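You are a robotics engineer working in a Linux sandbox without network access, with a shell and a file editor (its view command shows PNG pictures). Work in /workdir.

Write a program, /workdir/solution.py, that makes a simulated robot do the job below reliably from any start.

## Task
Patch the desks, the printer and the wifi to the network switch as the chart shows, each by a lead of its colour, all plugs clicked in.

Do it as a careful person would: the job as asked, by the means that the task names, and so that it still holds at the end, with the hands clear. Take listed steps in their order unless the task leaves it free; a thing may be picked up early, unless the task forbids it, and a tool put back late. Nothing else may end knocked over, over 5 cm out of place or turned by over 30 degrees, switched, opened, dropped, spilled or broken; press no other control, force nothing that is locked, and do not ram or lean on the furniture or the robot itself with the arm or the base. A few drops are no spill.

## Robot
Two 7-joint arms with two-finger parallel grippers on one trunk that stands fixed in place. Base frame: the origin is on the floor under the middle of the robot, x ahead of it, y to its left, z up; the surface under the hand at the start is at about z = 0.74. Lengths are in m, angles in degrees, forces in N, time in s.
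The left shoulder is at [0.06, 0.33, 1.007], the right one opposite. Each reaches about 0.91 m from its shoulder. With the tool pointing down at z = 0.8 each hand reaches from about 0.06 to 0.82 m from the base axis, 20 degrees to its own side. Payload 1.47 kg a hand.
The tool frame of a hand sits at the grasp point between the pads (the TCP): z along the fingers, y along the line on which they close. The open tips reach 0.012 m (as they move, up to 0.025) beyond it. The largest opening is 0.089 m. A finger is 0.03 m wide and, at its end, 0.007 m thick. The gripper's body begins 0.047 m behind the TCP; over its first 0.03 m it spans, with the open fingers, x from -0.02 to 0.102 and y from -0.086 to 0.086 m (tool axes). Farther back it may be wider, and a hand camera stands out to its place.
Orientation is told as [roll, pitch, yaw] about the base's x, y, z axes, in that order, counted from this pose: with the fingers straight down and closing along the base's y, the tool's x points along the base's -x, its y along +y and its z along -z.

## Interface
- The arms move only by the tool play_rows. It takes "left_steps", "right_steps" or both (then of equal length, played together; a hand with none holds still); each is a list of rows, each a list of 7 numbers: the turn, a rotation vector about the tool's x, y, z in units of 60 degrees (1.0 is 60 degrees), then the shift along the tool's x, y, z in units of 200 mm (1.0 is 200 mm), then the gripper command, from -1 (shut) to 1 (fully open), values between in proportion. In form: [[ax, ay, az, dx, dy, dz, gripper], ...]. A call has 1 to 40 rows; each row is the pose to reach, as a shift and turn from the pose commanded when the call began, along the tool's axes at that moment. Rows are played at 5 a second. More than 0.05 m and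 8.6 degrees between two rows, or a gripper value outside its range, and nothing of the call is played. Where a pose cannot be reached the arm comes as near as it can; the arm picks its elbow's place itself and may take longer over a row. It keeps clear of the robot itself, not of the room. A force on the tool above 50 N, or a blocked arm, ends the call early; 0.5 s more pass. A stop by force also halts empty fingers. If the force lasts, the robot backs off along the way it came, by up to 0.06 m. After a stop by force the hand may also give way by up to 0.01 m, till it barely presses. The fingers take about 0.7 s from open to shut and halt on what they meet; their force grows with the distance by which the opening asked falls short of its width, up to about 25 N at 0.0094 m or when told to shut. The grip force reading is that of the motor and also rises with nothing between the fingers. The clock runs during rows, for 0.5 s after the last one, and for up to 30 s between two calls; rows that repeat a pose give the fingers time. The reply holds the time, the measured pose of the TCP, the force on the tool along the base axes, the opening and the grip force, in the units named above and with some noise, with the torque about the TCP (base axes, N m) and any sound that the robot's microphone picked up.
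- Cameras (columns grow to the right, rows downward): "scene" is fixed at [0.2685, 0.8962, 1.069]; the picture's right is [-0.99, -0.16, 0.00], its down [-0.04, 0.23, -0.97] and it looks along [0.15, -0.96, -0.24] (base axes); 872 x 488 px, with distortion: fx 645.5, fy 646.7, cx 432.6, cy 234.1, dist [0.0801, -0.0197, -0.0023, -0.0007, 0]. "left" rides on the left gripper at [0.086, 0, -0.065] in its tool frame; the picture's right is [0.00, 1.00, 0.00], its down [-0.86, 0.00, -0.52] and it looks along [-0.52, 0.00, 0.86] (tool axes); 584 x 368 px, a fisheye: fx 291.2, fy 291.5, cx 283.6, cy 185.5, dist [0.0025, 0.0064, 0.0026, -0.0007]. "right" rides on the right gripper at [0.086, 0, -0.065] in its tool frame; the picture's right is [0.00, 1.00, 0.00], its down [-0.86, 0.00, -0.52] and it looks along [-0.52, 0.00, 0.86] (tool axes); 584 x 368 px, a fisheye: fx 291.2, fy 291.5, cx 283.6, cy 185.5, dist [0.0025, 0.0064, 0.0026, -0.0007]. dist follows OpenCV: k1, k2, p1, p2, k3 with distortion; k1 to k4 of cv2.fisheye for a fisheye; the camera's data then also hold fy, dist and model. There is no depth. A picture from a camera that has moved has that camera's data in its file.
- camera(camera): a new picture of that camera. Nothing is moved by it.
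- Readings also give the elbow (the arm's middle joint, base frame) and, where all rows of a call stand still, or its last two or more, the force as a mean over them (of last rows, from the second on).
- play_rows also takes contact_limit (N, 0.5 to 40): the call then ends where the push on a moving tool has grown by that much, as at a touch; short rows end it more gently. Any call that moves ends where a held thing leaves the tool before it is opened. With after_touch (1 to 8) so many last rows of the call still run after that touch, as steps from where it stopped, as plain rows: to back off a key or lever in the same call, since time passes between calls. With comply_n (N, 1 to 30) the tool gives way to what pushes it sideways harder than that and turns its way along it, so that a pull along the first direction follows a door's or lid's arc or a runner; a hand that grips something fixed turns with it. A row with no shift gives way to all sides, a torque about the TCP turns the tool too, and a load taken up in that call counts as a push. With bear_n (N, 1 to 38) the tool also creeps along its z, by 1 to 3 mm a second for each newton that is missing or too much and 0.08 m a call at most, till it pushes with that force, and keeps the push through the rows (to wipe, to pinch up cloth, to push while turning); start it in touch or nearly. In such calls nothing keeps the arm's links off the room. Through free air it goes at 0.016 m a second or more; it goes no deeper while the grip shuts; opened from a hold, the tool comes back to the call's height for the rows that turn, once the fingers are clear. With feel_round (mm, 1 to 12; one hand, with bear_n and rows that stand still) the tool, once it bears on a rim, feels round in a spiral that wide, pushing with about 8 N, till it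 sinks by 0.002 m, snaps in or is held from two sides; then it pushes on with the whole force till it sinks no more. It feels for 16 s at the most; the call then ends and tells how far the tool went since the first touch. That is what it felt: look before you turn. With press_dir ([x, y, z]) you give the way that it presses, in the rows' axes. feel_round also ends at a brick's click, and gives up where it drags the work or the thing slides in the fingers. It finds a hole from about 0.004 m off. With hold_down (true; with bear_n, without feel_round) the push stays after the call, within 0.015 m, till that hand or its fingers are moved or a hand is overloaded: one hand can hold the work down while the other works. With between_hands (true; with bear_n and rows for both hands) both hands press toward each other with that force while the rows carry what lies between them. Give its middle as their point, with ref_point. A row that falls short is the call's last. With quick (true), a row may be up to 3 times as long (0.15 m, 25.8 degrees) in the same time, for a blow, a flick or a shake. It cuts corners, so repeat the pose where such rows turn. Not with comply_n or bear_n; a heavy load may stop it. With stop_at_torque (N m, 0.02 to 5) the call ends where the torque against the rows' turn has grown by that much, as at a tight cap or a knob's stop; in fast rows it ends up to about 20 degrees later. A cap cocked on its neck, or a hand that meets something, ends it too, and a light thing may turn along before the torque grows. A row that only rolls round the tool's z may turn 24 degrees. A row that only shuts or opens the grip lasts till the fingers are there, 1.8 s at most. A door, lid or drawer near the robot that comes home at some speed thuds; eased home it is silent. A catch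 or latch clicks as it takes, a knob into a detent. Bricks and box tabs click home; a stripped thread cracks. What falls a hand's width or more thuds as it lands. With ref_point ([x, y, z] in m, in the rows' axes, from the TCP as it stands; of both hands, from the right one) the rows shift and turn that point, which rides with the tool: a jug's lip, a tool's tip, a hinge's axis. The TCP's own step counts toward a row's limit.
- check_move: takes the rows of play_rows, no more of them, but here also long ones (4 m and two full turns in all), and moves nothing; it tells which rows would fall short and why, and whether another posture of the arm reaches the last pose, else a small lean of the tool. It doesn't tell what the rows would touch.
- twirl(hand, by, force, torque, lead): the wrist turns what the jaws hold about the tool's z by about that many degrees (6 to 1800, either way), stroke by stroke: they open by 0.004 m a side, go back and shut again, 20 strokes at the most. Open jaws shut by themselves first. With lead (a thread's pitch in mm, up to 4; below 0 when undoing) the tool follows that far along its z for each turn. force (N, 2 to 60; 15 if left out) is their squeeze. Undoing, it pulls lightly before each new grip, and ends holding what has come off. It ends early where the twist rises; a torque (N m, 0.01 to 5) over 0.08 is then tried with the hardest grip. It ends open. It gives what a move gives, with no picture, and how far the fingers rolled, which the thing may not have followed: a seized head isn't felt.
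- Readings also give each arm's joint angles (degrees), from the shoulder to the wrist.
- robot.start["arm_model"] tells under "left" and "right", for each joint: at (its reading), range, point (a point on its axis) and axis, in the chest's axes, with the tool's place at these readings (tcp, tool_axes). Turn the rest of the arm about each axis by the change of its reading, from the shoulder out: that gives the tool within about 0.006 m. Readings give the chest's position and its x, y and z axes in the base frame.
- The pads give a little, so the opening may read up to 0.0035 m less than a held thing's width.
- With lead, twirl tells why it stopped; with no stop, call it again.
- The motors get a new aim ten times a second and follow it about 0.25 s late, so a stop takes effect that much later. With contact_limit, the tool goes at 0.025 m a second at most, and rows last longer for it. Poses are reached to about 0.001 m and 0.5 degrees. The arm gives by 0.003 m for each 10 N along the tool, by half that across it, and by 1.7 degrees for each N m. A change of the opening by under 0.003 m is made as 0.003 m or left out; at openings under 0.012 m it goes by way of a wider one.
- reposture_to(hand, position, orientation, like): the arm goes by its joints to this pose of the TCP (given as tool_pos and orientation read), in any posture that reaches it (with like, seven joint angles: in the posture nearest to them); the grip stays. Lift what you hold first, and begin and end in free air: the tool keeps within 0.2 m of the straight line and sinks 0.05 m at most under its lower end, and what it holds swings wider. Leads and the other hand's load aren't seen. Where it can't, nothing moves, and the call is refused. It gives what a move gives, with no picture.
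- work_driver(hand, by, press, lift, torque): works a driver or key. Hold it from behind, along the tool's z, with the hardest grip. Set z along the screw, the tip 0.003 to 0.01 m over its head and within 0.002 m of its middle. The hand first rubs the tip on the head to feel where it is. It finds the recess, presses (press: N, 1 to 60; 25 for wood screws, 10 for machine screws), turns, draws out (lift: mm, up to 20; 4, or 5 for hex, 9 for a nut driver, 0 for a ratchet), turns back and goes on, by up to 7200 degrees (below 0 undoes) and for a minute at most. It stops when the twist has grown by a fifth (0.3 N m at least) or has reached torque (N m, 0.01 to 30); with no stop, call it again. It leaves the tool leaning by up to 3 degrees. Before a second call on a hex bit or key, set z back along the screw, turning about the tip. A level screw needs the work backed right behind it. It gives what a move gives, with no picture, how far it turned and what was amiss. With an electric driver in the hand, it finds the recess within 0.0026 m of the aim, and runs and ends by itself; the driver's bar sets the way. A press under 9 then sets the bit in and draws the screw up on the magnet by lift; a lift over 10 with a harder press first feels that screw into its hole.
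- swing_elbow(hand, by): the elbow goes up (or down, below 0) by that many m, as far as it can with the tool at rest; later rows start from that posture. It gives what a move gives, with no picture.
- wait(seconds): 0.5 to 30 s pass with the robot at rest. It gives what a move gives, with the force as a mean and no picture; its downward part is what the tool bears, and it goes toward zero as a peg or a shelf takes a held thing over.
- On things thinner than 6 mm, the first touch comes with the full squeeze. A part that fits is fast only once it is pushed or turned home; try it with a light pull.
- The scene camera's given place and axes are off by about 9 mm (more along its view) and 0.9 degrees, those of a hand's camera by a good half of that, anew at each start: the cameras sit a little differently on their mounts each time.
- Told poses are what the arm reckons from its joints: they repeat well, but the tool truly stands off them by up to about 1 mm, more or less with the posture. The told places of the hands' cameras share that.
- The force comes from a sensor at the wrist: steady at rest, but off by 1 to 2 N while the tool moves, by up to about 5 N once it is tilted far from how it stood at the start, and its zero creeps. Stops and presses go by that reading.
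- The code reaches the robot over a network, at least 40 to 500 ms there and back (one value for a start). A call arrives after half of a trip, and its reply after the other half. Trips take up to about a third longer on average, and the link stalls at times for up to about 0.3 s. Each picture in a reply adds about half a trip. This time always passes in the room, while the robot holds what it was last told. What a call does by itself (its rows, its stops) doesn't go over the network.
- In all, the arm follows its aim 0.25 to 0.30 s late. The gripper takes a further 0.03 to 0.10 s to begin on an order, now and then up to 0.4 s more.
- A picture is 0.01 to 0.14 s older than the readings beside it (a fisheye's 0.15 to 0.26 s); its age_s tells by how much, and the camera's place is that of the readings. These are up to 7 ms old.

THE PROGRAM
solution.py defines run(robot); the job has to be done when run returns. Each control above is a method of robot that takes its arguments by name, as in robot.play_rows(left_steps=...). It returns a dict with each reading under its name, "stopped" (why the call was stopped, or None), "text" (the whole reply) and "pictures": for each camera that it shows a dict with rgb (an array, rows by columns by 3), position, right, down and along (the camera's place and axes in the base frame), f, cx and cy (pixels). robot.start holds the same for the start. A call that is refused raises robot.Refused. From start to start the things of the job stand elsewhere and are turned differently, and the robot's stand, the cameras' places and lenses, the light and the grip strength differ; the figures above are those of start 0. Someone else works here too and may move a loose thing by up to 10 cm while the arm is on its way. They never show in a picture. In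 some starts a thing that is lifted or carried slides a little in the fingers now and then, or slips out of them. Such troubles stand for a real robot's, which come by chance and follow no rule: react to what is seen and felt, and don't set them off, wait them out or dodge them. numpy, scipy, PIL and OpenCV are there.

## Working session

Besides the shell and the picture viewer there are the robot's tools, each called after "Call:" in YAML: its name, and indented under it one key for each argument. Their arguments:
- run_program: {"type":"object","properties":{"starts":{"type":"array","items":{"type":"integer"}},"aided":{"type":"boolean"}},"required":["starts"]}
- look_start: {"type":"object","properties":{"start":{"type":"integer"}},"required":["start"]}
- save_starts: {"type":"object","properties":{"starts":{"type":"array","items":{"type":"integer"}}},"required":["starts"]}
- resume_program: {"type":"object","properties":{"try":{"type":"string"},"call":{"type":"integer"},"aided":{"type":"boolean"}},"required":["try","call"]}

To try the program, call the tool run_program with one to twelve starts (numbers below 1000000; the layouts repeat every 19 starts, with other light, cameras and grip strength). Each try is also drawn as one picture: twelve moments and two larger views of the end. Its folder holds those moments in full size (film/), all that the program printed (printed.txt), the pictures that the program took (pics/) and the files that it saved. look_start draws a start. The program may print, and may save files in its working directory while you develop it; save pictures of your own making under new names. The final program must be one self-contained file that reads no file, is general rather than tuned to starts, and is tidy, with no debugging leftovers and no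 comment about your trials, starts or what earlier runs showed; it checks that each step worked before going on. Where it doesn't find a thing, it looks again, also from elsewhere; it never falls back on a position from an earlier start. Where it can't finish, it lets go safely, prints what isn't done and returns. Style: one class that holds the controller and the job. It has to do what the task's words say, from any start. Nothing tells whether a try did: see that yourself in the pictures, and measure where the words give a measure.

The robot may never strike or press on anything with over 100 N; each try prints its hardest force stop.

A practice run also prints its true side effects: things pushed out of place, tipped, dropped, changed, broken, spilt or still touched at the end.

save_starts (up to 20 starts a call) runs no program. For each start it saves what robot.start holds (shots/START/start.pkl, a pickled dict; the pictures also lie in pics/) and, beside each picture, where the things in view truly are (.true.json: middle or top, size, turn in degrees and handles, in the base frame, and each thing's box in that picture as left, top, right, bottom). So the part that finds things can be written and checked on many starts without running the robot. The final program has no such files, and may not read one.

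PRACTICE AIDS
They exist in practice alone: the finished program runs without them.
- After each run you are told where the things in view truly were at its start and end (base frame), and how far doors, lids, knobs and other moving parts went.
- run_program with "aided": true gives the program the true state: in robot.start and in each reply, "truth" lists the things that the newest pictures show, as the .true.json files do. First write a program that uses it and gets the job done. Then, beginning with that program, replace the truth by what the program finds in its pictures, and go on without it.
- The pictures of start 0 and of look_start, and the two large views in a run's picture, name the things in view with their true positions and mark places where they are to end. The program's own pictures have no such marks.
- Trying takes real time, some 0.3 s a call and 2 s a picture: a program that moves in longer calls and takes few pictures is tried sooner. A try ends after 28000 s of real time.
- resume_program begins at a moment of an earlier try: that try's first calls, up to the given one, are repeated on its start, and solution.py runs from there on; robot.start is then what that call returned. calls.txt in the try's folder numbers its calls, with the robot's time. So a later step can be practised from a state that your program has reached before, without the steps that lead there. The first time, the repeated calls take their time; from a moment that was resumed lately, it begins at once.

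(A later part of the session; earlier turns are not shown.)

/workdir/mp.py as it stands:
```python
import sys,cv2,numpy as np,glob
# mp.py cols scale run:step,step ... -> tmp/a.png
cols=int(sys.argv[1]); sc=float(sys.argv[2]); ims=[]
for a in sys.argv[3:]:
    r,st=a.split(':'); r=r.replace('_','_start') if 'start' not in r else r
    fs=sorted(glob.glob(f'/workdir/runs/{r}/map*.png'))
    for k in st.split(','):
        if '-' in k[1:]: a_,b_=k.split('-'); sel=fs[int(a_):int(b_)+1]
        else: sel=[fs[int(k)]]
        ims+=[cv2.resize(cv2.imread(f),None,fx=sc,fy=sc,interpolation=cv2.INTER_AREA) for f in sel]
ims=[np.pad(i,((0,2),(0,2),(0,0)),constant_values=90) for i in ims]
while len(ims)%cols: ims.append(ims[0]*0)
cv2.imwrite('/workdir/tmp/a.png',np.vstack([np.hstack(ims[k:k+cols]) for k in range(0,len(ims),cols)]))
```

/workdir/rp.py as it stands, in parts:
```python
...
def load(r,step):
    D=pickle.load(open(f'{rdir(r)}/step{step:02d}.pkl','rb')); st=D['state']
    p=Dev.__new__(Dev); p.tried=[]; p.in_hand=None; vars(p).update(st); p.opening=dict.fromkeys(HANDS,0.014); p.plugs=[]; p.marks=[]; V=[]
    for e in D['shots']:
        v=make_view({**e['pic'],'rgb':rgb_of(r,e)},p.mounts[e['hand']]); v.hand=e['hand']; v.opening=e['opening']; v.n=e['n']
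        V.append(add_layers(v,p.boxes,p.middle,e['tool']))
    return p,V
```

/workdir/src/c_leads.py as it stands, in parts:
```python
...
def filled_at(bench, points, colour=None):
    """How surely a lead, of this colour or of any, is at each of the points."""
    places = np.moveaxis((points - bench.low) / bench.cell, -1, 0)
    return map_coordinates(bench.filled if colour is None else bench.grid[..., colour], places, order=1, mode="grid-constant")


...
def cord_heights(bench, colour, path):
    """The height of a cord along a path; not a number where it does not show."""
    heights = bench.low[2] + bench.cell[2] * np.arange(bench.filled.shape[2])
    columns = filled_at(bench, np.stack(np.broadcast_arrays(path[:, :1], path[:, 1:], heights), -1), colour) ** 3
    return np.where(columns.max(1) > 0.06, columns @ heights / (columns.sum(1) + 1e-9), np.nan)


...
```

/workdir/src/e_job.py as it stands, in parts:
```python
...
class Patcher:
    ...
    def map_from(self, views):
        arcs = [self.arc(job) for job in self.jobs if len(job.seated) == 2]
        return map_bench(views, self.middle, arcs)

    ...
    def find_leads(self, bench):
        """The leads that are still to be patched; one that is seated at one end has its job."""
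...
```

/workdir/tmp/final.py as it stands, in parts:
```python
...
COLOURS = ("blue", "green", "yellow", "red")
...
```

View /workdir/tmp/b.png

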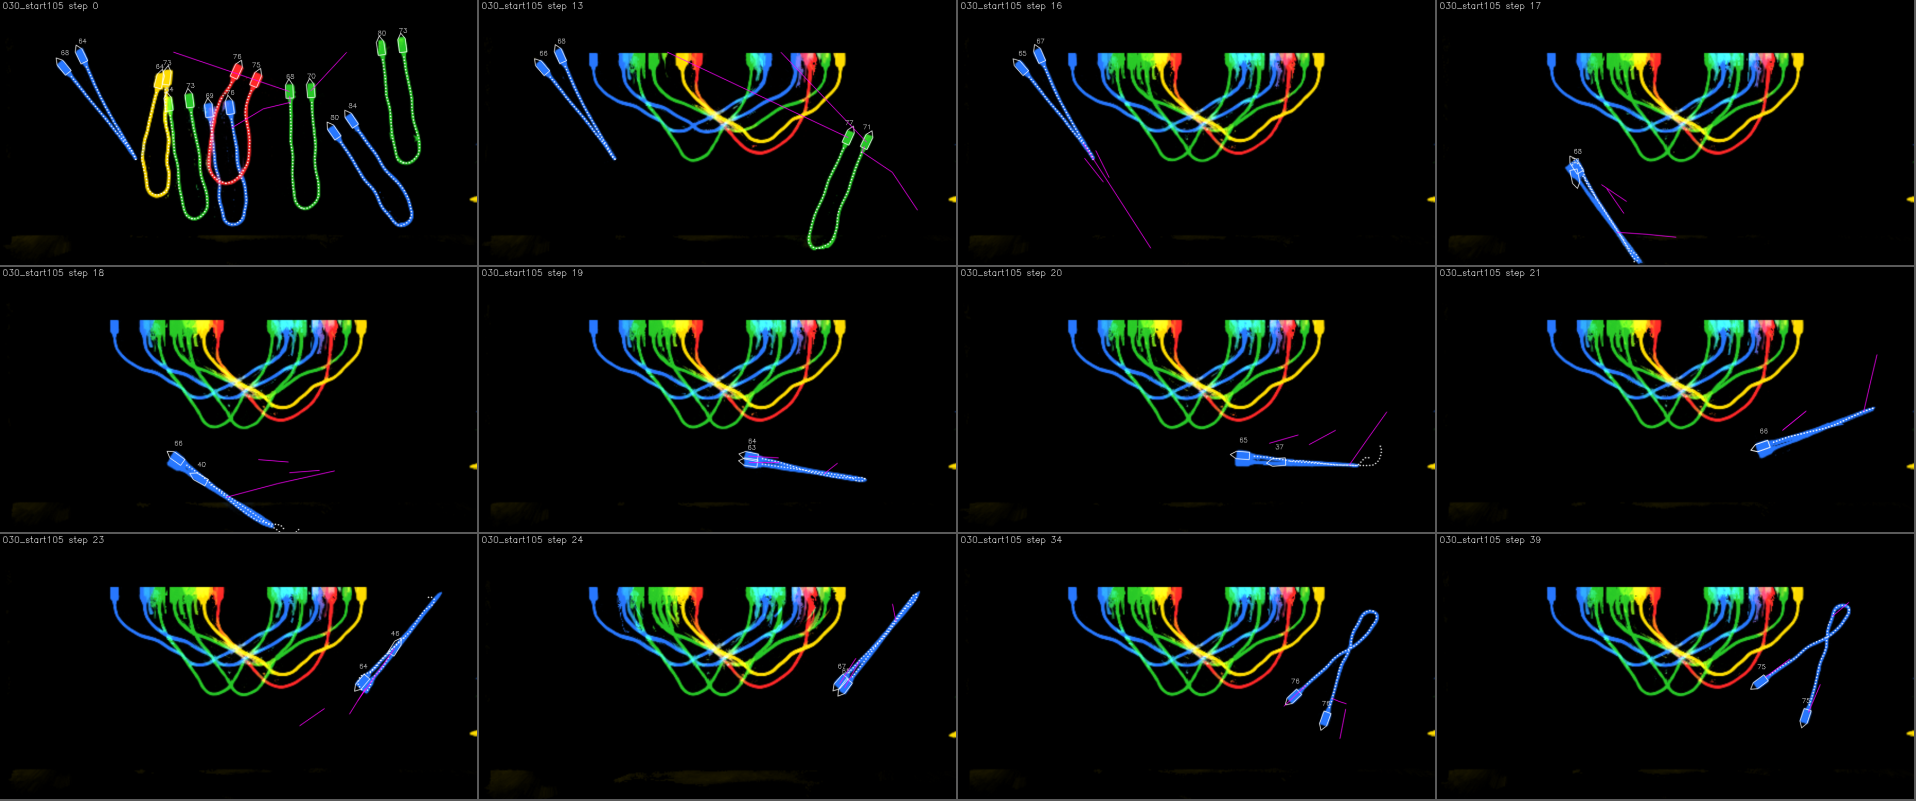

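View /workdir/tmp/a.png

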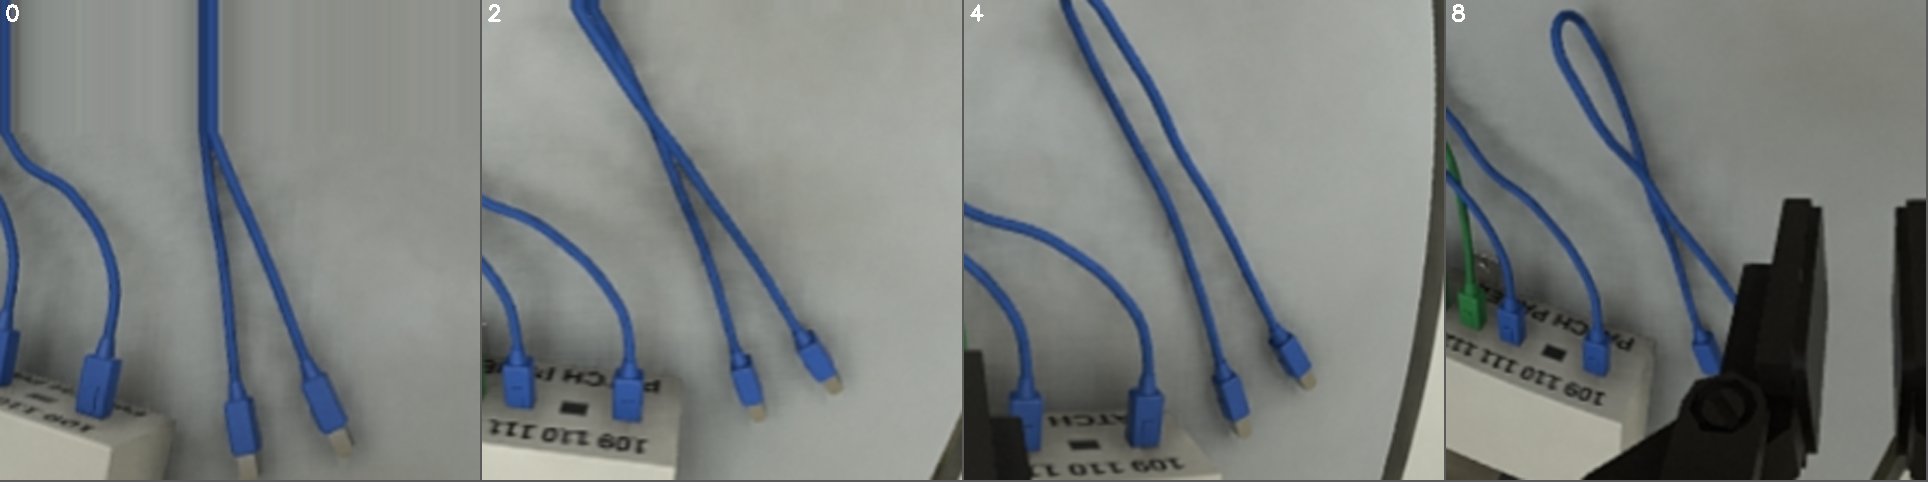

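```bash
cd /workdir && cat > t45.py <<'EOF'
exec(open('/workdir/rp.py').read())
import io,contextlib
for a in sys.argv[1:]:
    r,k,c=a.split(':'); p,V=load(r,int(k)); B=p.map_from(V[:10])
    with contextlib.redirect_stdout(io.StringIO()): L=p.find_leads(B)
    for l in L:
        if COLOURS[l.colour][0]!=c: continue
        h=cord_heights(B,l.colour,l.cord); zs=B.low[2]+B.cell[2]*np.arange(15)
        col=filled_at(B,np.stack(np.broadcast_arrays(l.cord[:,:1],l.cord[:,1:],zs),-1),l.colour)
        print(a,'mean',*[f'{(x-.74)*1000:.0f}' for x in h[::3]]); print('      top',*[f'{(zs[c>0.5].max(initial=.74)-.74)*1000:.0f}' for c in col[::3]])
EOF
python3 t45.py 030_105:16:b 030_105:19:b 030_105:20:b 030_105:21:b 030_105:34:b 030_95:22:y 030_95:37:y; python3 sm.py 030_108 030_112 | cut -c1-150 | grep -v "ok ok$"
```

```text
030_105:16:b mean 6 10 12 12 15 19 24 28 29 37 44 29 14 29 36 18 4 4 5 7 9 7 7 8 8 12 10
      top 10 18 22 18 22 22 26 34 34 38 46 46 14 30 50 46 6 6 6 10 14 10 14 14 14 26 18
030_105:19:b mean nan 14 9 9 12 13 17 17 15 16 14 15 27 32 30 14 17 22 23 24 15 9 6 7 8 11 12
      top 0 26 18 18 22 18 30 26 26 30 38 42 38 34 42 30 22 30 34 38 30 14 10 14 14 22 18
030_105:20:b mean 11 10 11 9 10 12 17 16 26 26 nan nan nan nan nan 26 24 21 15 13 13 12 10 7 7 8 8 14
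      top 18 18 22 18 18 34 50 18 58 42 0 0 0 0 0 46 58 50 46 34 22 26 22 14 10 14 14 26
030_105:21:b mean nan 10 7 7 6 6 6 19 19 23 30 23 25 20 23 24 26 26 19 19 8 5 6 7 7 10 14
      top 0 18 10 14 10 10 10 26 22 30 38 42 46 30 46 46 38 34 22 22 22 10 10 14 10 18 22
030_105:34:b mean nan 12 6 7 8 10 12 11 8 8 6 8 5 4 3 6 7 5 5 7 6 6 5 6 5 5 6 9
      top 0 22 10 10 14 14 14 14 14 14 10 14 10 6 6 10 14 10 10 14 10 10 10 10 6 6 10 18
030_95:22:y mean nan 12 7 7 5 4 7 13 10 10 13 16 23 16 10 12 7 7 6 4 5 4 5 6 6 7 9 14
      top 0 23 15 11 7 7 15 19 15 15 19 19 27 19 19 23 15 11 11 7 7 7 7 11 11 11 19 27
030_95:37:y mean 6 15 8 5 5 5 9 14 13 12 13 15 18 15 12 9 6 6 6 6 5 5 5 6 6 6 8 12
      top 7 31 15 11 11 11 15 19 19 15 19 19 23 23 23 19 11 11 11 11 11 7 11 11 11 11 15 23
##### 030_108
0 s0 unweavelB lk-1(0.48,0.10)>(0.50,0.27,10)c-11 w14.8
1 s0 unweaverG rk7(0.49,0.14)>(0.43,0.02,-69)c-8. w4.3
2 s0 drawB rk-7(0.40,-0.17)>(0.35,-0.12,1)c1.2 w4.3
4 s2 unweaverG rk3(0.44,0.00)>(0.47,0.03,-53)c1.4 w4.1
5 s2 unweaverG rk-1(0.49,0.02)>(0.44,-0.03,-78)c0.0 w14.4
6 s2 swinglG rk3(0.51,-0.24)>(0.48,-0.15,-150)c1.5 w4.3
8 s4 swingrB rk-1(0.46,0.04)>(0.38,-0.01,-67)c2.6 w14.4
9 s4 unweaverY lk3(0.48,0.18)>(0.44,-0.01,-36)c-9. w4.3
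10 s4 swingrY rk3(0.45,-0.01)>(0.48,-0.09,-56)c2.7 w4.3
11 s4 unweaverY rk3(0.48,-0.09)>(0.50,-0.06,-42)c-5. w4.3
12 s4 miss:g drawY lk-17(0.39,0.08)>(0.36,0.09,48)c5.4 w4.1
13 s4 miss:g swingrY rk9(0.46,-0.02)>(0.41,-0.10,-62)c3.0 w4.3
15 s6 miss:g drawB lk5(0.38,0.05)>(0.28,0.08,141)c2.7 w4.3
16 s6 miss:g swingrB lk5(0.42,0.03)>(0.41,-0.05,-38)c2.2 w4.3
17 s6 PATCHB0 L(0.47,0.19,z6,h38) w14.8 fp(0.45,-0.08,h-44) R(0.45,-0.08,z19,h-44) w14.8 ok NOpush_home x18 NOinsert LAY_ASIDE
18 s7 PATCHB0 R(0.40,0.15,z6,h-84) w14.8 ok
19 s8 swinglB lk5(0.61,0.36)>(0.60,0.42,13)c9.5 w0.0
20 s8 drawG rk13(0.40,-0.11)>(0.30,-0.23,-150)c3.4 w4.3
21 s8 miss:g swinglG lk5(0.38,-0.11)>(0.40,0.04,60)c1.3 w4.3
23 s10 miss:g drawG rk-5(0.43,-0.07)>(0.24,-0.09,12)c2.3 w4.3
24 s10 swinglG rk13(0.32,-0.08)>(0.37,0.12,46)c2.4 w4.3
25 s10 swingrG rk3(0.43,-0.04)>(0.40,-0.07,-42)c1.3 w4.3
27 s12 miss:r drawR lk10(0.45,-0.04)>(0.29,-0.17,190)c5.1 w4.3
29 s14 swinglB lk7(0.60,0.37)>(0.59,0.42,193)c9.8 w4.3
30 s14 drawB lk-9(0.47,0.39)>(0.44,0.40,16)c8.7 w4.3
31 s14 swingrB lk5(0.57,0.35)>(0.42,0.20,96)c2.2 w4.3
33 s16 NOadvance END steps=33 seated=16 t=2955.5 real=4256 cpu=400
##### 030_112
0 s0 unweaverB rk3(0.54,-0.13)>(0.52,-0.19,-23)c-8. w3.9
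1 s0 swinglG lk3(0.58,0.00)>(0.58,0.03,2)c1.4 w4.4
3 s2 swingrB lk5(0.50,0.11)>(0.42,-0.00,-54)c3.3 w4.4
4 s2 drawB lk-11(0.38,0.16)>(0.33,0.14,-1)c2.0 w4.4
6 s4 swingrB lk3(0.47,0.39)>(0.47,0.15,117)c2.6 w4.4
7 s4 swinglB lk3(0.53,0.37)>(0.52,0.40,35)c2.0 w0.0
8 s4 swinglB lk3(0.53,0.37)>(0.52,0.40,35)c2.4 w0.0
9 s4 swinglB lk3(0.53,0.37)>(0.52,0.40,36)c3.3 w0.0
10 s4 SHORT swinglY lk11(0.49,0.35)>(0.48,0.37,29)c3.4 w8.7
11 s4 swinglY lk9(0.50,0.35)>(0.50,0.37,28)c3.6 w0.0
12 s4 drawG lk-3(0.57,0.02)>(0.40,-0.16,108)c7.0 w4.4 snag
13 s4 SHORT swinglY lk11(0.49,0.34)>(0.48,0.36,28)c4.3 w0.0
14 s4 swinglY lk11(0.49,0.35)>(0.48,0.37,25)c4.8 w0.0
15 s4 swinglB lk-1(0.57,0.38)>(0.56,0.42,36)c4.7 w14.5
17 s6 drawR rk8(0.45,0.03)>(0.32,0.02,-179)c3.2 w4.4
19 s8 drawG lk-9(0.44,0.21)>(0.32,0.15,13)c3.1 w4.4
20 s8 PATCHG5 L(0.49,0.19,z6,h29) w14.5 fp(0.51,0.15,h23) R(0.51,0.15,z6,h23) w14.7 SHORT NOpresent LAY_ASIDE SHORT snag THUD
21 s8 drawG lk-7(0.38,0.11)>(0.29,0.12,38)c1.3 w4.4
23 s10 drawG rk-11(0.42,-0.13)>(0.38,-0.05,-31)c8.0 w4.4
24 s10 swingrG rk3(0.46,-0.17)>(0.44,-0.19,-49)c2.0 w3.9
27 s14 drawY lk7(0.49,0.30)>(0.38,0.38,145)c9.8 w4.4
28 s14 swingrY lk3(0.52,0.34)>(0.45,0.26,94)c1.8 w4.4
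29 s14 PATCHY6 LF(0.59,0.40,z6,h-32) w14.5 fp(0.45,0.22,h-95) R(0.45,0.22,z6,h-95) w14.5 SHORT NOpresent LAY_ASIDE SHORT
30 s14 PATCHY6 LF(0.58,0.40,z6,h-31) w14.5 fp(0.45,0.22,h-92) R(0.45,0.22,z6,h-92) w14.5 SHORT NOpresent LAY_ASIDE SHORT
31 s14 swingrY lk3(0.45,0.26)>(0.43,0.21,85)c1.4 w3.9
33 s16 NOadvance END steps=33 seated=16 t=2503.4 real=3487 cpu=396
```

```bash
cd /workdir && for a in "030_105 13" "030_112 20" "030_112 29" "030_112 10"; do set -- $a; echo "## $a"; awk -v s="== step $2 " -v e="== step $(($2+1)) " 'index($0,s){f=1} index($0,e){f=0} f' runs/${1/_/_start}/out.txt | grep -B4 -m1 "out of reach" | cut -c1-330 | grep -v "^  [<>]"; done; awk '/== step 7 /{f=1} /== step 8 /{f=0} f' runs/030_start112/out.txt | grep -A4 "> take" | cut -c1-200
```

```text
## 030_105 13
      #720 t=1212.2 l n=4 cl=4 p=[0.4768, -0.196, 0.8352] o=[0.4, 0.2, -15.7] F=[-0.2, -0.1, 0.1] w=0.0143 J=[36, 52, 26, 66, -22, 67, -134] ez=1.15
      #720 t=1212.2 r n=4 cl=4 p=[0.3507, -0.3269, 0.8352] o=[10.0, 0.0, -48.6] F=[0.2, -1.3, 0.0] w=0.0143 J=[0, -27, -2, 169, 11, 32, -143] ez=1.29
      #721 t=1217.7 l n=6 cl=4 p=[0.5398, -0.196, 0.8901] o=[0.0, -0.1, -15.7] F=[0.0, 0.0, 0.4] w=0.0143 J=[43, 70, 23, 22, -22, 90, -144] ez=1.06
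      #721 t=1217.7 r n=6 cl=4 p=[0.4284, -0.3263, 0.8995] o=[10.0, 0.0, -48.6] F=[0.1, -1.2, 0.5] w=0.0143 J=[0, -19, -2, 150, 9, 42, -140] ez=1.30 left hand out of reach, approached as far as the arm can: row 6 (row 6: the arm is stretched; short by 0.017 m and 0.0 degrees)
## 030_112 20
      #802 t=1439.4 r n=4 cl=4 p=[0.4973, 0.1495, 0.8355] o=[0.0, -0.1, 23.2] F=[-0.9, 0.0, -0.3] w=0.0147 J=[30, 46, 26, 77, -21, 62, -145] ez=1.18
      #803 t=1444.7 l n=5 cl=4 p=[0.4789, 0.2717, 0.9001] o=[-20.0, 0.0, 46.8] F=[-0.5, -0.1, 0.3] w=0.0145 J=[11, -12, -7, 147, 22, 31, -146] ez=1.30
      #803 t=1444.7 r n=5 cl=4 p=[0.571, 0.1499, 0.8986] o=[-0.1, -0.1, 23.2] F=[-0.7, -0.1, -0.1] w=0.0145 J=[34, 59, 24, 41, -20, 83, -153] ez=1.12
      #804 t=1447.5 l n=4 cl=4 p=[0.4785, 0.2714, 0.9527] o=[-20.0, 0.0, 46.8] F=[-0.4, -0.2, -0.2] w=0.0145 J=[9, -18, -6, 143, 17, 41, -141] ez=1.30
      #804 t=1447.5 r n=4 cl=4 p=[0.5704, 0.1488, 0.9374] o=[-0.1, 0.0, 23.2] F=[-1.0, 0.2, -0.1] w=0.0145 J=[39, 64, 21, 24, -19, 93, -156] ez=1.09 right hand out of reach, approached as far as the arm can: row 3 (row 3: the arm is stretched; short by 0.015 m and 0.0 degrees)
## 030_112 29
      #1236 t=2164.9 r n=4 cl=4 p=[0.447, 0.2312, 0.8353] o=[0.1, -0.3, -95.7] F=[-1.1, -0.2, -0.3] w=0.0145 J=[39, 55, 31, 61, -27, 70, -17] ez=1.14
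      #1237 t=2168.5 l n=4 cl=4 p=[0.6053, 0.4052, 0.8996] o=[20.2, 0.1, 147.9] F=[-0.3, 0.1, -0.1] w=0.0145 J=[-5, 31, -11, 86, 19, 80, -54] ez=1.23
      #1237 t=2168.5 r n=4 cl=4 p=[0.4782, 0.2299, 0.8998] o=[0.0, -0.3, -95.7] F=[-1.1, 0.1, -0.2] w=0.0145 J=[42, 59, 30, 42, -26, 84, -23] ez=1.12
      #1238 t=2171.9 l n=4 cl=4 p=[0.6049, 0.4049, 0.9705] o=[20.1, 0.2, 147.9] F=[-0.3, -0.2, -0.2] w=0.0145 J=[-6, 28, -11, 78, 18, 90, -51] ez=1.24
      #1238 t=2171.9 r n=4 cl=4 p=[0.4764, 0.2287, 0.9519] o=[0.2, 0.2, -95.6] F=[-1.1, -0.2, -0.2] w=0.0145 J=[49, 64, 25, 22, -23, 96, -27] ez=1.09 right hand out of reach, approached as far as the arm can: row 4 (row 4: the arm is stretched; short by 0.018 m and 0.0 degrees)
## 030_112 10
      #394 t=695.2 r n=1 cl=None p=[0.3599, -0.4189, 1.0606] o=[-0.3, -0.3, -59.8] F=[-0.3, 0.3, -0.1] w=0.0136 J=[-12, -33, -3, 131, -2, 81, -134] ez=1.28
      #395 t=697.2 l n=7 cl=None p=[0.36, 0.4194, 1.0595] o=[-0.4, -0.1, 60.1] F=[-0.1, -0.2, 0.1] w=0.0145 J=[-11, -33, -5, 132, -2, 81, -134] ez=1.28
      #395 t=697.2 r n=7 cl=None p=[0.36, -0.4203, 1.06] o=[-0.2, 0.2, -59.8] F=[-0.2, -0.1, -0.3] w=0.0136 J=[-12, -32, -4, 131, -2, 82, -135] ez=1.28
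      #396 t=700.0 l n=13 cl=None p=[0.6449, 0.4956, 0.9461] o=[0.4, 13.1, 24.9] F=[-0.6, 0.2, 0.3] w=0.0145 J=[-12, 43, -8, 56, 6, 94, -174] ez=1.18
      #396 t=700.0 r n=13 cl=None p=[0.6507, -0.2772, 1.0601] o=[0.0, 12.0, -8.0] F=[-0.5, -0.1, -0.5] w=0.0136 J=[4, 55, 3, 16, 0, 121, -166] ez=1.13 right hand out of reach, approached as far as the arm can: row 8 (row 8: the arm is stretched; short by 0.013 m and 2.0 degrees)
  > take left [0.5325 0.3706 0.7643 0.0 0.0 25.8] 
      #340 t=597.8 l n=20 cl=3 p=[0.5324, 0.3706, 0.77] o=[0.1, 0.2, 25.6] F=[-0.2, 0.1, 0.1] w=0.0145 J=[-5, 20, 0, 128, 0, 33, -159] ez=1.26
      #341 t=599.0 l n=3 cl=3 p=[0.5329, 0.3702, 0.7692] o=[0.1, 0.2, 25.6] F=[-0.7, 0.1, 1.4] w=0.0145 J=[-5, 20, 0, 127, 0, 33, -159] ez=1.26 stopped in row 3 (left hand): the force on the tool chan
      #342 t=599.9 l n=1 cl=None p=[0.5328, 0.3701, 0.7693] o=[0.1, 0.2, 25.6] F=[-0.3, 0.1, 0.9] w=0.0145 J=[-5, 20, 0, 127, 0, 33, -159] ez=1.26
  < take 0.0000
```

```bash
cd /workdir && python3 mp.py 3 0.7 030_112:7,12,13; python3 t45.py 030_112:7:b 030_112:13:y; python3 - <<'EOF'
import pickle,numpy as np
np.set_printoptions(precision=4,suppress=True)
for r in ('030_start112','028_start93','030_start104','030_start108'):
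    s=pickle.load(open(f'/workdir/runs/{r}/step00.pkl','rb'))['state']; print(r,s['boxes'],s['mounts'])
EOF
```

```text
030_112:7:b mean nan 10 5 5 4 4 4 4 4 4 4 3 4 4 7 8 4 4 3 4 4 4 4 4 5 6 12 13
      top 0 18 10 6 6 6 6 6 6 6 6 6 6 6 14 18 6 6 6 6 6 6 6 6 6 10 22 26
030_112:7:b mean nan 12 6 5 4 4 5 4 4 4 3 4 4 4 6 6 5 5 5 6 7 9 8 7 8 8 8 12
      top 0 22 10 6 6 6 6 6 6 6 6 6 6 6 10 10 10 6 10 10 10 10 14 10 10 14 14 22
030_112:13:y mean 5 11 7 4 5 3 4 5 4 4 3 5 5 5 4 4 4 4 3 3 4 3 3 4 5 5 9 13
      top 10 22 10 6 6 6 6 6 6 6 6 6 10 10 6 6 6 6 6 6 6 6 6 6 10 10 14 26
030_start112 {'panel': array([0.6989, 0.2347, 0.78  , 0.0332]), 'switch': array([ 0.6989, -0.0355,  0.78  , -0.0152])} {'left': array([0.0001, 0.0018, 0.0036, 0.0073, 0.0039, 0.0091]), 'right': array([ 0.0005, -0.0002, -0.0105,  0.0031,  0.0066,  0.0015])}
028_start93 {'panel': array([0.6987, 0.2351, 0.78  , 0.0598]), 'switch': array([ 0.6989, -0.0353,  0.78  , -0.0274])} {'left': array([-0.0028,  0.0007,  0.0012, -0.0021,  0.0076, -0.0036]), 'right': array([-0.0005, -0.0015, -0.0022,  0.0004,  0.0054, -0.0077])}
030_start104 {'panel': array([0.6484, 0.2362, 0.78  , 0.0581]), 'switch': array([ 0.6485, -0.0343,  0.78  , -0.0477])} {'left': array([-0.0016, -0.0067, -0.0028,  0.0004, -0.0031, -0.0002]), 'right': array([ 0.0015,  0.002 ,  0.008 , -0.0083,  0.009 ,  0.0063])}
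030_start108 {'panel': array([ 0.6486,  0.1831,  0.78  , -0.1691]), 'switch': array([ 0.6477, -0.0855,  0.78  ,  0.107 ])} {'left': array([ 0.0025, -0.0064, -0.0078,  0.0082,  0.0005,  0.005 ]), 'right': array([ 0.0002, -0.0045, -0.0022, -0.0062, -0.0086,  0.0039])}
```

View /workdir/tmp/a.png

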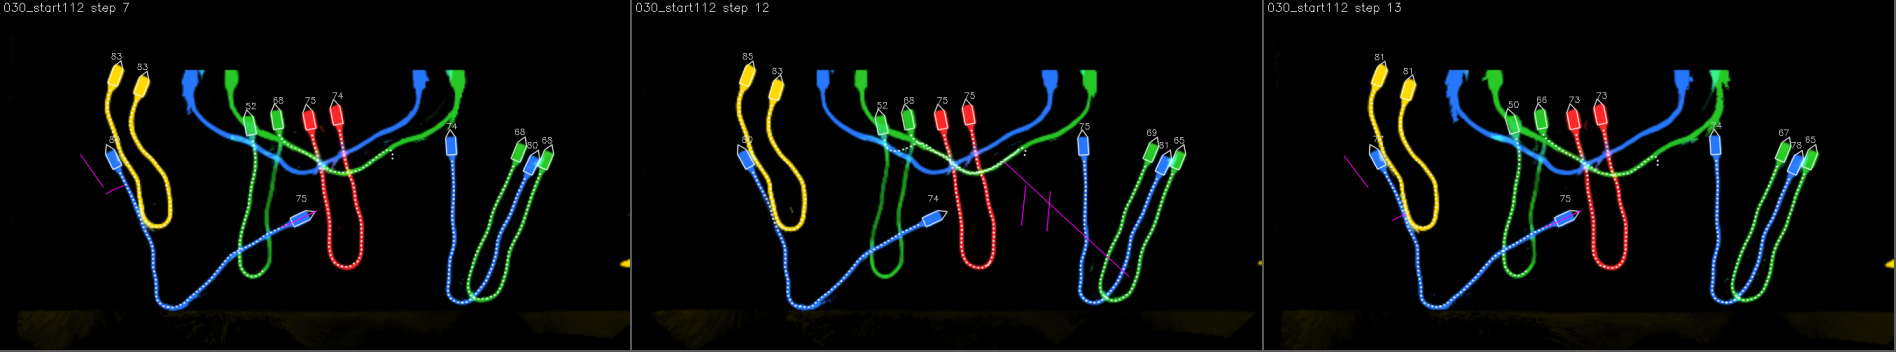

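```bash
cd /workdir && wc src/* && cat src/d_plan.py
```

```text
   260   1652  12522 src/a_head.py
    62    469   3794 src/b_chart.py
   441   2975  23817 src/c_leads.py
   183   1409  10736 src/d_plan.py
   773   5025  44444 src/e_job.py
   134   1100  10027 src/z_dev.py
  1853  12630 105340 total


# ---------------------------------------------------------------- room for the hands

def stretch(hand, pose):
    """How far the wrist is from the shoulder with a hand at a pose."""
    axis = tool_axes(*pose[3:])[:, 2]
    offset = pose[:3] - WRIST * axis - SHOULDER * [1, SIDE[hand], 1]
    return np.hypot(offset @ axis, np.linalg.norm(np.cross(offset, axis)) - WRIST_CRANK)


def reaches(hand, pose):
    """Whether a hand can stand at a pose, clear of both shoulders.

    A hand that is turned inward of its arm makes the elbow swing out, on the right toward the file rack.
    """
    own, other = (pose[:2] - SHOULDER[:2] * [1, side] for side in (SIDE[hand], -SIDE[hand]))
    least = max(28 - 90 * np.hypot(*own), {"left": -12, "right": 6}[hand])
    return (FOLDED < stretch(hand, pose) < REACH and np.hypot(*own) > 0.23 and np.hypot(*other) > 0.275
            and SIDE[hand] * pose[1] > -0.25 and least < SIDE[hand] * (pose[5] - heading_of(own)) < 300)


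@functools.cache
def gripper_points():
    """Points all over the fingers, their links, the gripper's body, its camera and the wrist, in the tool frame."""
    blocks = (((-0.015, 0.015), 0.025, (-0.018, TIP_LENGTH)), ((-0.02, 0.02), 0.05, (-0.04, -0.03)),
              ((-0.022, 0.022), 0.066, (-0.06, -0.042)), ((-0.035, 0.035), 0.053, (-0.2, -0.047)),
              ((-0.055, 0.0), 0.04, (-0.2, -0.083)), ((0.035, 0.115), 0.025, (-0.12, -0.045)),
              ((-0.05, 0.05), 0.05, (-WRIST - 0.05, -WRIST)))
    return np.vstack([lattice(np.linspace(*x, 5), np.linspace(-y, y, 7), np.linspace(*z, 2)) for x, y, z in blocks])


def gripper_at(pose):
    return pose[:3] + gripper_points() @ tool_axes(*pose[3:]).T


def hand_balls(hand, pose):
    """The middles and radii of balls that cover the fingers, the camera, the gripper and the forearm."""
    local = np.array([[0, 0, 0], [0.09, 0, -0.08], *[[0, 0, -back] for back in np.linspace(0.06, WRIST + 0.02, 6)]])
    middles = pose[:3] + local @ tool_axes(*pose[3:]).T
    forearm = np.outer([0.05, 0.1, 0.15, 0.2], direction(heading_of(SHOULDER * [1, SIDE[hand], 1] - middles[-1])))
    return np.vstack([middles, middles[-1] + forearm]), np.repeat([0.03, 0.035, 0.058], [1, 1, 10])


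def hands_apart(hand, pose, other_pose, margin=0.01):
    """Whether a hand can come down to a pose beside the other one, each on its own side."""
    others, other_radii = hand_balls(OTHER[hand], other_pose)
    middles, radii = hand_balls(hand, pose)
    lifts = np.linspace(0, max(TRAVEL_Z - pose[2], 0), 4)[:, None, None, None] * UP
    gaps = np.linalg.norm(middles[:, None] + lifts - others, axis=-1) - radii[:, None] - other_radii
    return gaps.min() > margin and SIDE[hand] * (pose[1] - other_pose[1]) > 0.02


def leaning(pose, grasp, angle):
    """A pose with the hand of this grasp leaning toward its own side."""
    return np.array([*pose[:3], SIDE[grasp.hand] * (angle if grasp.flip else -angle), *pose[4:]])


def seen_plugs(leads):
    """The leads' loose plugs, but for those that are only guessed."""
    return [plug for lead in leads for plug in lead.plugs.values() if plug.score > 0]


def add_plugs(bench, plugs):
    """Mark plugs on the bench, with their noses, which have no colour, as things that no finger may come down on."""
    spots = lattice(np.arange(-BODY[0] / 2, NOSE_TIP - 0.001, 0.001), np.linspace(-0.005, 0.005, 11), [-0.004, 0, 0.004])
    for plug in plugs:
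        cells = np.int32(np.round((plug.pose[:3] + spots @ plug_axes(plug.pose).T - bench.low) / bench.cell))
        bench.filled[tuple(cells.clip(0, np.array(bench.filled.shape) - 1).T)] = 3


def without(bench, plugs):
    """The bench with these plugs and their halves of the cord taken off it."""
    kept = np.ones(bench.filled.shape[:2], np.uint8)
    for plug in plugs:
        cells = plan_cells(bench, np.vstack([plug.pose[:2] + 0.022 * direction(plug.pose[5])[:2], plug.cord]))
        cv2.polylines(kept, [cells], False, 0, 6)
        cv2.polylines(kept, [cells[:2]], False, 0, 10)
    return SimpleNamespace(**{**vars(bench), "filled": bench.filled * kept[..., None]})


def clutter(bench, pose, opening, core):
    """The volume of leads, in cubic mm, in the way of fingers that come down round a core this wide."""
    spots = lattice(np.linspace(-0.016, 0.016, 17), np.arange(core / 2 + 0.003, opening / 2 + 0.013, 0.002),
                    np.arange(0.004, 0.05, 0.004))
    spots = spots[(spots[:, 1] < opening / 2 + 0.0075) | (spots[:, 2] > 0.014)]
    axes = np.array([direction(pose[5]), direction(pose[5] + 90), UP])
    return 16 * filled_at(bench, pose[:3] - TIP_LENGTH * UP + np.vstack([spots, spots * [1, -1, 1]]) @ axes).sum()


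def room_plan(bench, leads=()):
    """For each place, the distances to the nearest lead and to the nearest plug, with these leads drawn in."""
    taken = np.uint8(cv2.blur(bench.filled.max(2), (2, 2)) > 0.4)
    plugs = np.zeros_like(taken)
    cv2.polylines(taken, [plan_cells(bench, lead.cord) for lead in leads], False, 1, 2)
    for plug in seen_plugs(leads):
        cv2.polylines(plugs, [plan_cells(bench, plug.pose[:3] + np.outer([-0.008, 0.021], direction(plug.pose[5])))], False, 1, 5)
    return SimpleNamespace(leads=distances(bench, taken | plugs), plugs=distances(bench, plugs))


def cramp(bench, room, poses):
    """How cramped plugs would lie at these x, y and headings; over 1 if other plugs would bar the fingers."""
    forward = np.stack([np.cos(np.radians(poses[..., 2])), np.sin(np.radians(poses[..., 2]))], -1)
    along = poses[..., None, :2] + np.array([-0.025, -0.01, 0.005, 0.02])[:, None] * forward[..., None, :]
    off_leads = np.minimum(plan_at(bench, room.leads, along), plan_at(bench, bench.off_arcs, along))
    off_plugs = plan_at(bench, room.plugs, along[..., :3, :]).min(-1)
    return np.clip(1 - off_leads / 0.035, 0, 1).mean(-1) + np.interp(off_plugs, [0.014, 0.027], [1, 0])


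def arc_outline(ports):
    """The corners of the blunt V in which a patched lead hangs between two ports, the left one first."""
    left, right = (port[:2] for port in ports)
    sag = np.sqrt(max((CORD_LENGTH / 2 - 0.015) ** 2 - np.sum((left - right) ** 2) / 4, 0))
    apex = (left + right) / 2 - [0.042 + sag, 0]
    return np.array([left, left - [0.064, 0], apex + [0, 0.016], apex - [0, 0.016], right - [0.064, 0], right])


# ---------------------------------------------------------------- moving a loose lead

def trailed(pose, bend, shift):
    """Where a plug trails to as its lead's bend is shifted."""
    leg = pose[:2] - bend
    return turned(pose, bend, wrap(heading_of(leg - shift) - heading_of(leg))) + [*shift, 0, 0, 0, 0]


def draws(lead):
    """The ways to draw a lead back by its bend, each a turn about the bend and a shift, with the plugs' new poses."""
    middle = np.mean([plug.pose for plug in lead.plugs.values()], axis=0)
    for slant, length in itertools.product(range(-60, 61, 15), np.arange(0.04, 0.26, 0.015)):
        shift = length * direction(heading_of(lead.bend - middle[:2]) + slant)[:2]
        yield SimpleNamespace(part="bend", turn=trailed(middle, lead.bend, shift)[5] - middle[5], shift=shift, lift=0.02, cost=0,
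                              plugs={hand: trailed(plug.pose, lead.bend, shift) for hand, plug in lead.plugs.items()})


def swings(lead, part):
    """The same for swinging one plug round the bend and pulling it on; the legs may cross only to undo a weave."""
    plug, other, side = lead.plugs[part], lead.plugs[OTHER[part]], SIDE[part]
    for turn, length in np.vstack([lattice(np.arange(-90, 121, 3), [0]), lattice(np.arange(-90, 121, 10), np.arange(0.04, 0.21, 0.04))]):
        turn *= side
        heading = heading_of(plug.pose[:2] - lead.bend) + turn
        shift = length * direction(heading)[:2]
        plugs = {part: turned(plug.pose, lead.bend, turn) + [*shift, 0, 0, 0, 0], OTHER[part]: trailed(other.pose, lead.bend, shift)}
        spread = spread_of([plugs[hand] for hand in HANDS], lead.bend + shift)
        if (-45 if lead.woven else 12) < spread < 105 and abs(turn) + 100 * length > 7:
            yield SimpleNamespace(part=part, turn=turn, shift=shift, lift=0.05, plugs=plugs,
                                  cost=2 * (spread < 12) + 3 * (plug is other))


def weave_after(lead, move):
    """By how many crossings a lead stays woven with others, if a swung leg comes to lie on top of all."""
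    if move.part == "bend" or move.shift.any():
        return lead.woven
    way = SIDE[move.part]
    cord, pose = lead.cord[::way], move.plugs[move.part]
    met = [(other, [(i if way > 0 else len(cord) - 2 - i, j, lower) for i, j, lower in crossed[::way]]) for other, crossed in lead.crossed]
    free = min([len(cord) // 2, *(i for _, crossed in met for i, _, lower in crossed if lower)])
    if free < 24:
        return lead.woven
    leg = np.linspace(pose[:2] + 0.014 * direction(pose[5])[:2], cord[free], free + 1)
    return sum(weave([(i, j, False) for i, j in crossing_places(leg, other.cord)] + [place for place in crossed if place[0] >= free])
               for other, crossed in met)


def move_cost(bench, room, lead, move):
    """What speaks against a move: its length, the leads that it sweeps or drags over, and how it leaves the plugs and the bend."""
    before, after = np.array([plug.pose for plug in lead.plugs.values()]), np.array([move.plugs[hand] for hand in lead.plugs])
    bend = lead.bend + move.shift
    legs = np.linspace(np.linspace(before[:, :2], lead.bend, 7), np.linspace(after[:, :2], bend, 7), 6)
    swept = plan_at(bench, room.leads, legs) < 0.012
    pulls = np.linspace(0, 1, 12)[1:, None, None] * move.shift
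    slack = before[:, :2] - lead.bend - pulls
    trails = lead.bend + pulls + slack * np.linalg.norm(slack + pulls, axis=-1, keepdims=True) / np.linalg.norm(slack, axis=-1, keepdims=True)
    hooking = (plan_at(bench, room.leads, trails) < 0.012) & (plan_at(bench, bench.off_arcs, trails) > 0.015)
    dragged = hooking.any(0) & [move.shift.any() and hand != move.part for hand in lead.plugs]
    return (3 * np.linalg.norm((after - before)[:, :2], axis=1).max() + abs(move.turn) / 150
            + 2 * swept.mean() + 5 * swept[-1].mean() * (not lead.sure)
            + np.sum(dragged * (3 - hooking.argmax(0) / 5))
            + 2 * cramp(bench, room, after[:, [0, 1, 5]]).sum()
            + 120 * np.maximum(0.03 - plan_at(bench, bench.off_arcs, after), 0).sum()
            + np.interp(spread_of(after, bend), [4, 8.5, 18], [3, 0.5, 0])
            + np.interp(bench.edge - bend[0], [0, 0.05, 0.11, 0.12], [0, 0.2, 1, 100])
            + np.interp(after[:, 0].min() - bench.edge, [0.04, 0.05, 0.08], [100, 1, 0])
            + np.interp(bench.end - legs[-1, ..., 1].max(), [0, 0.04], [4, 0]))
```

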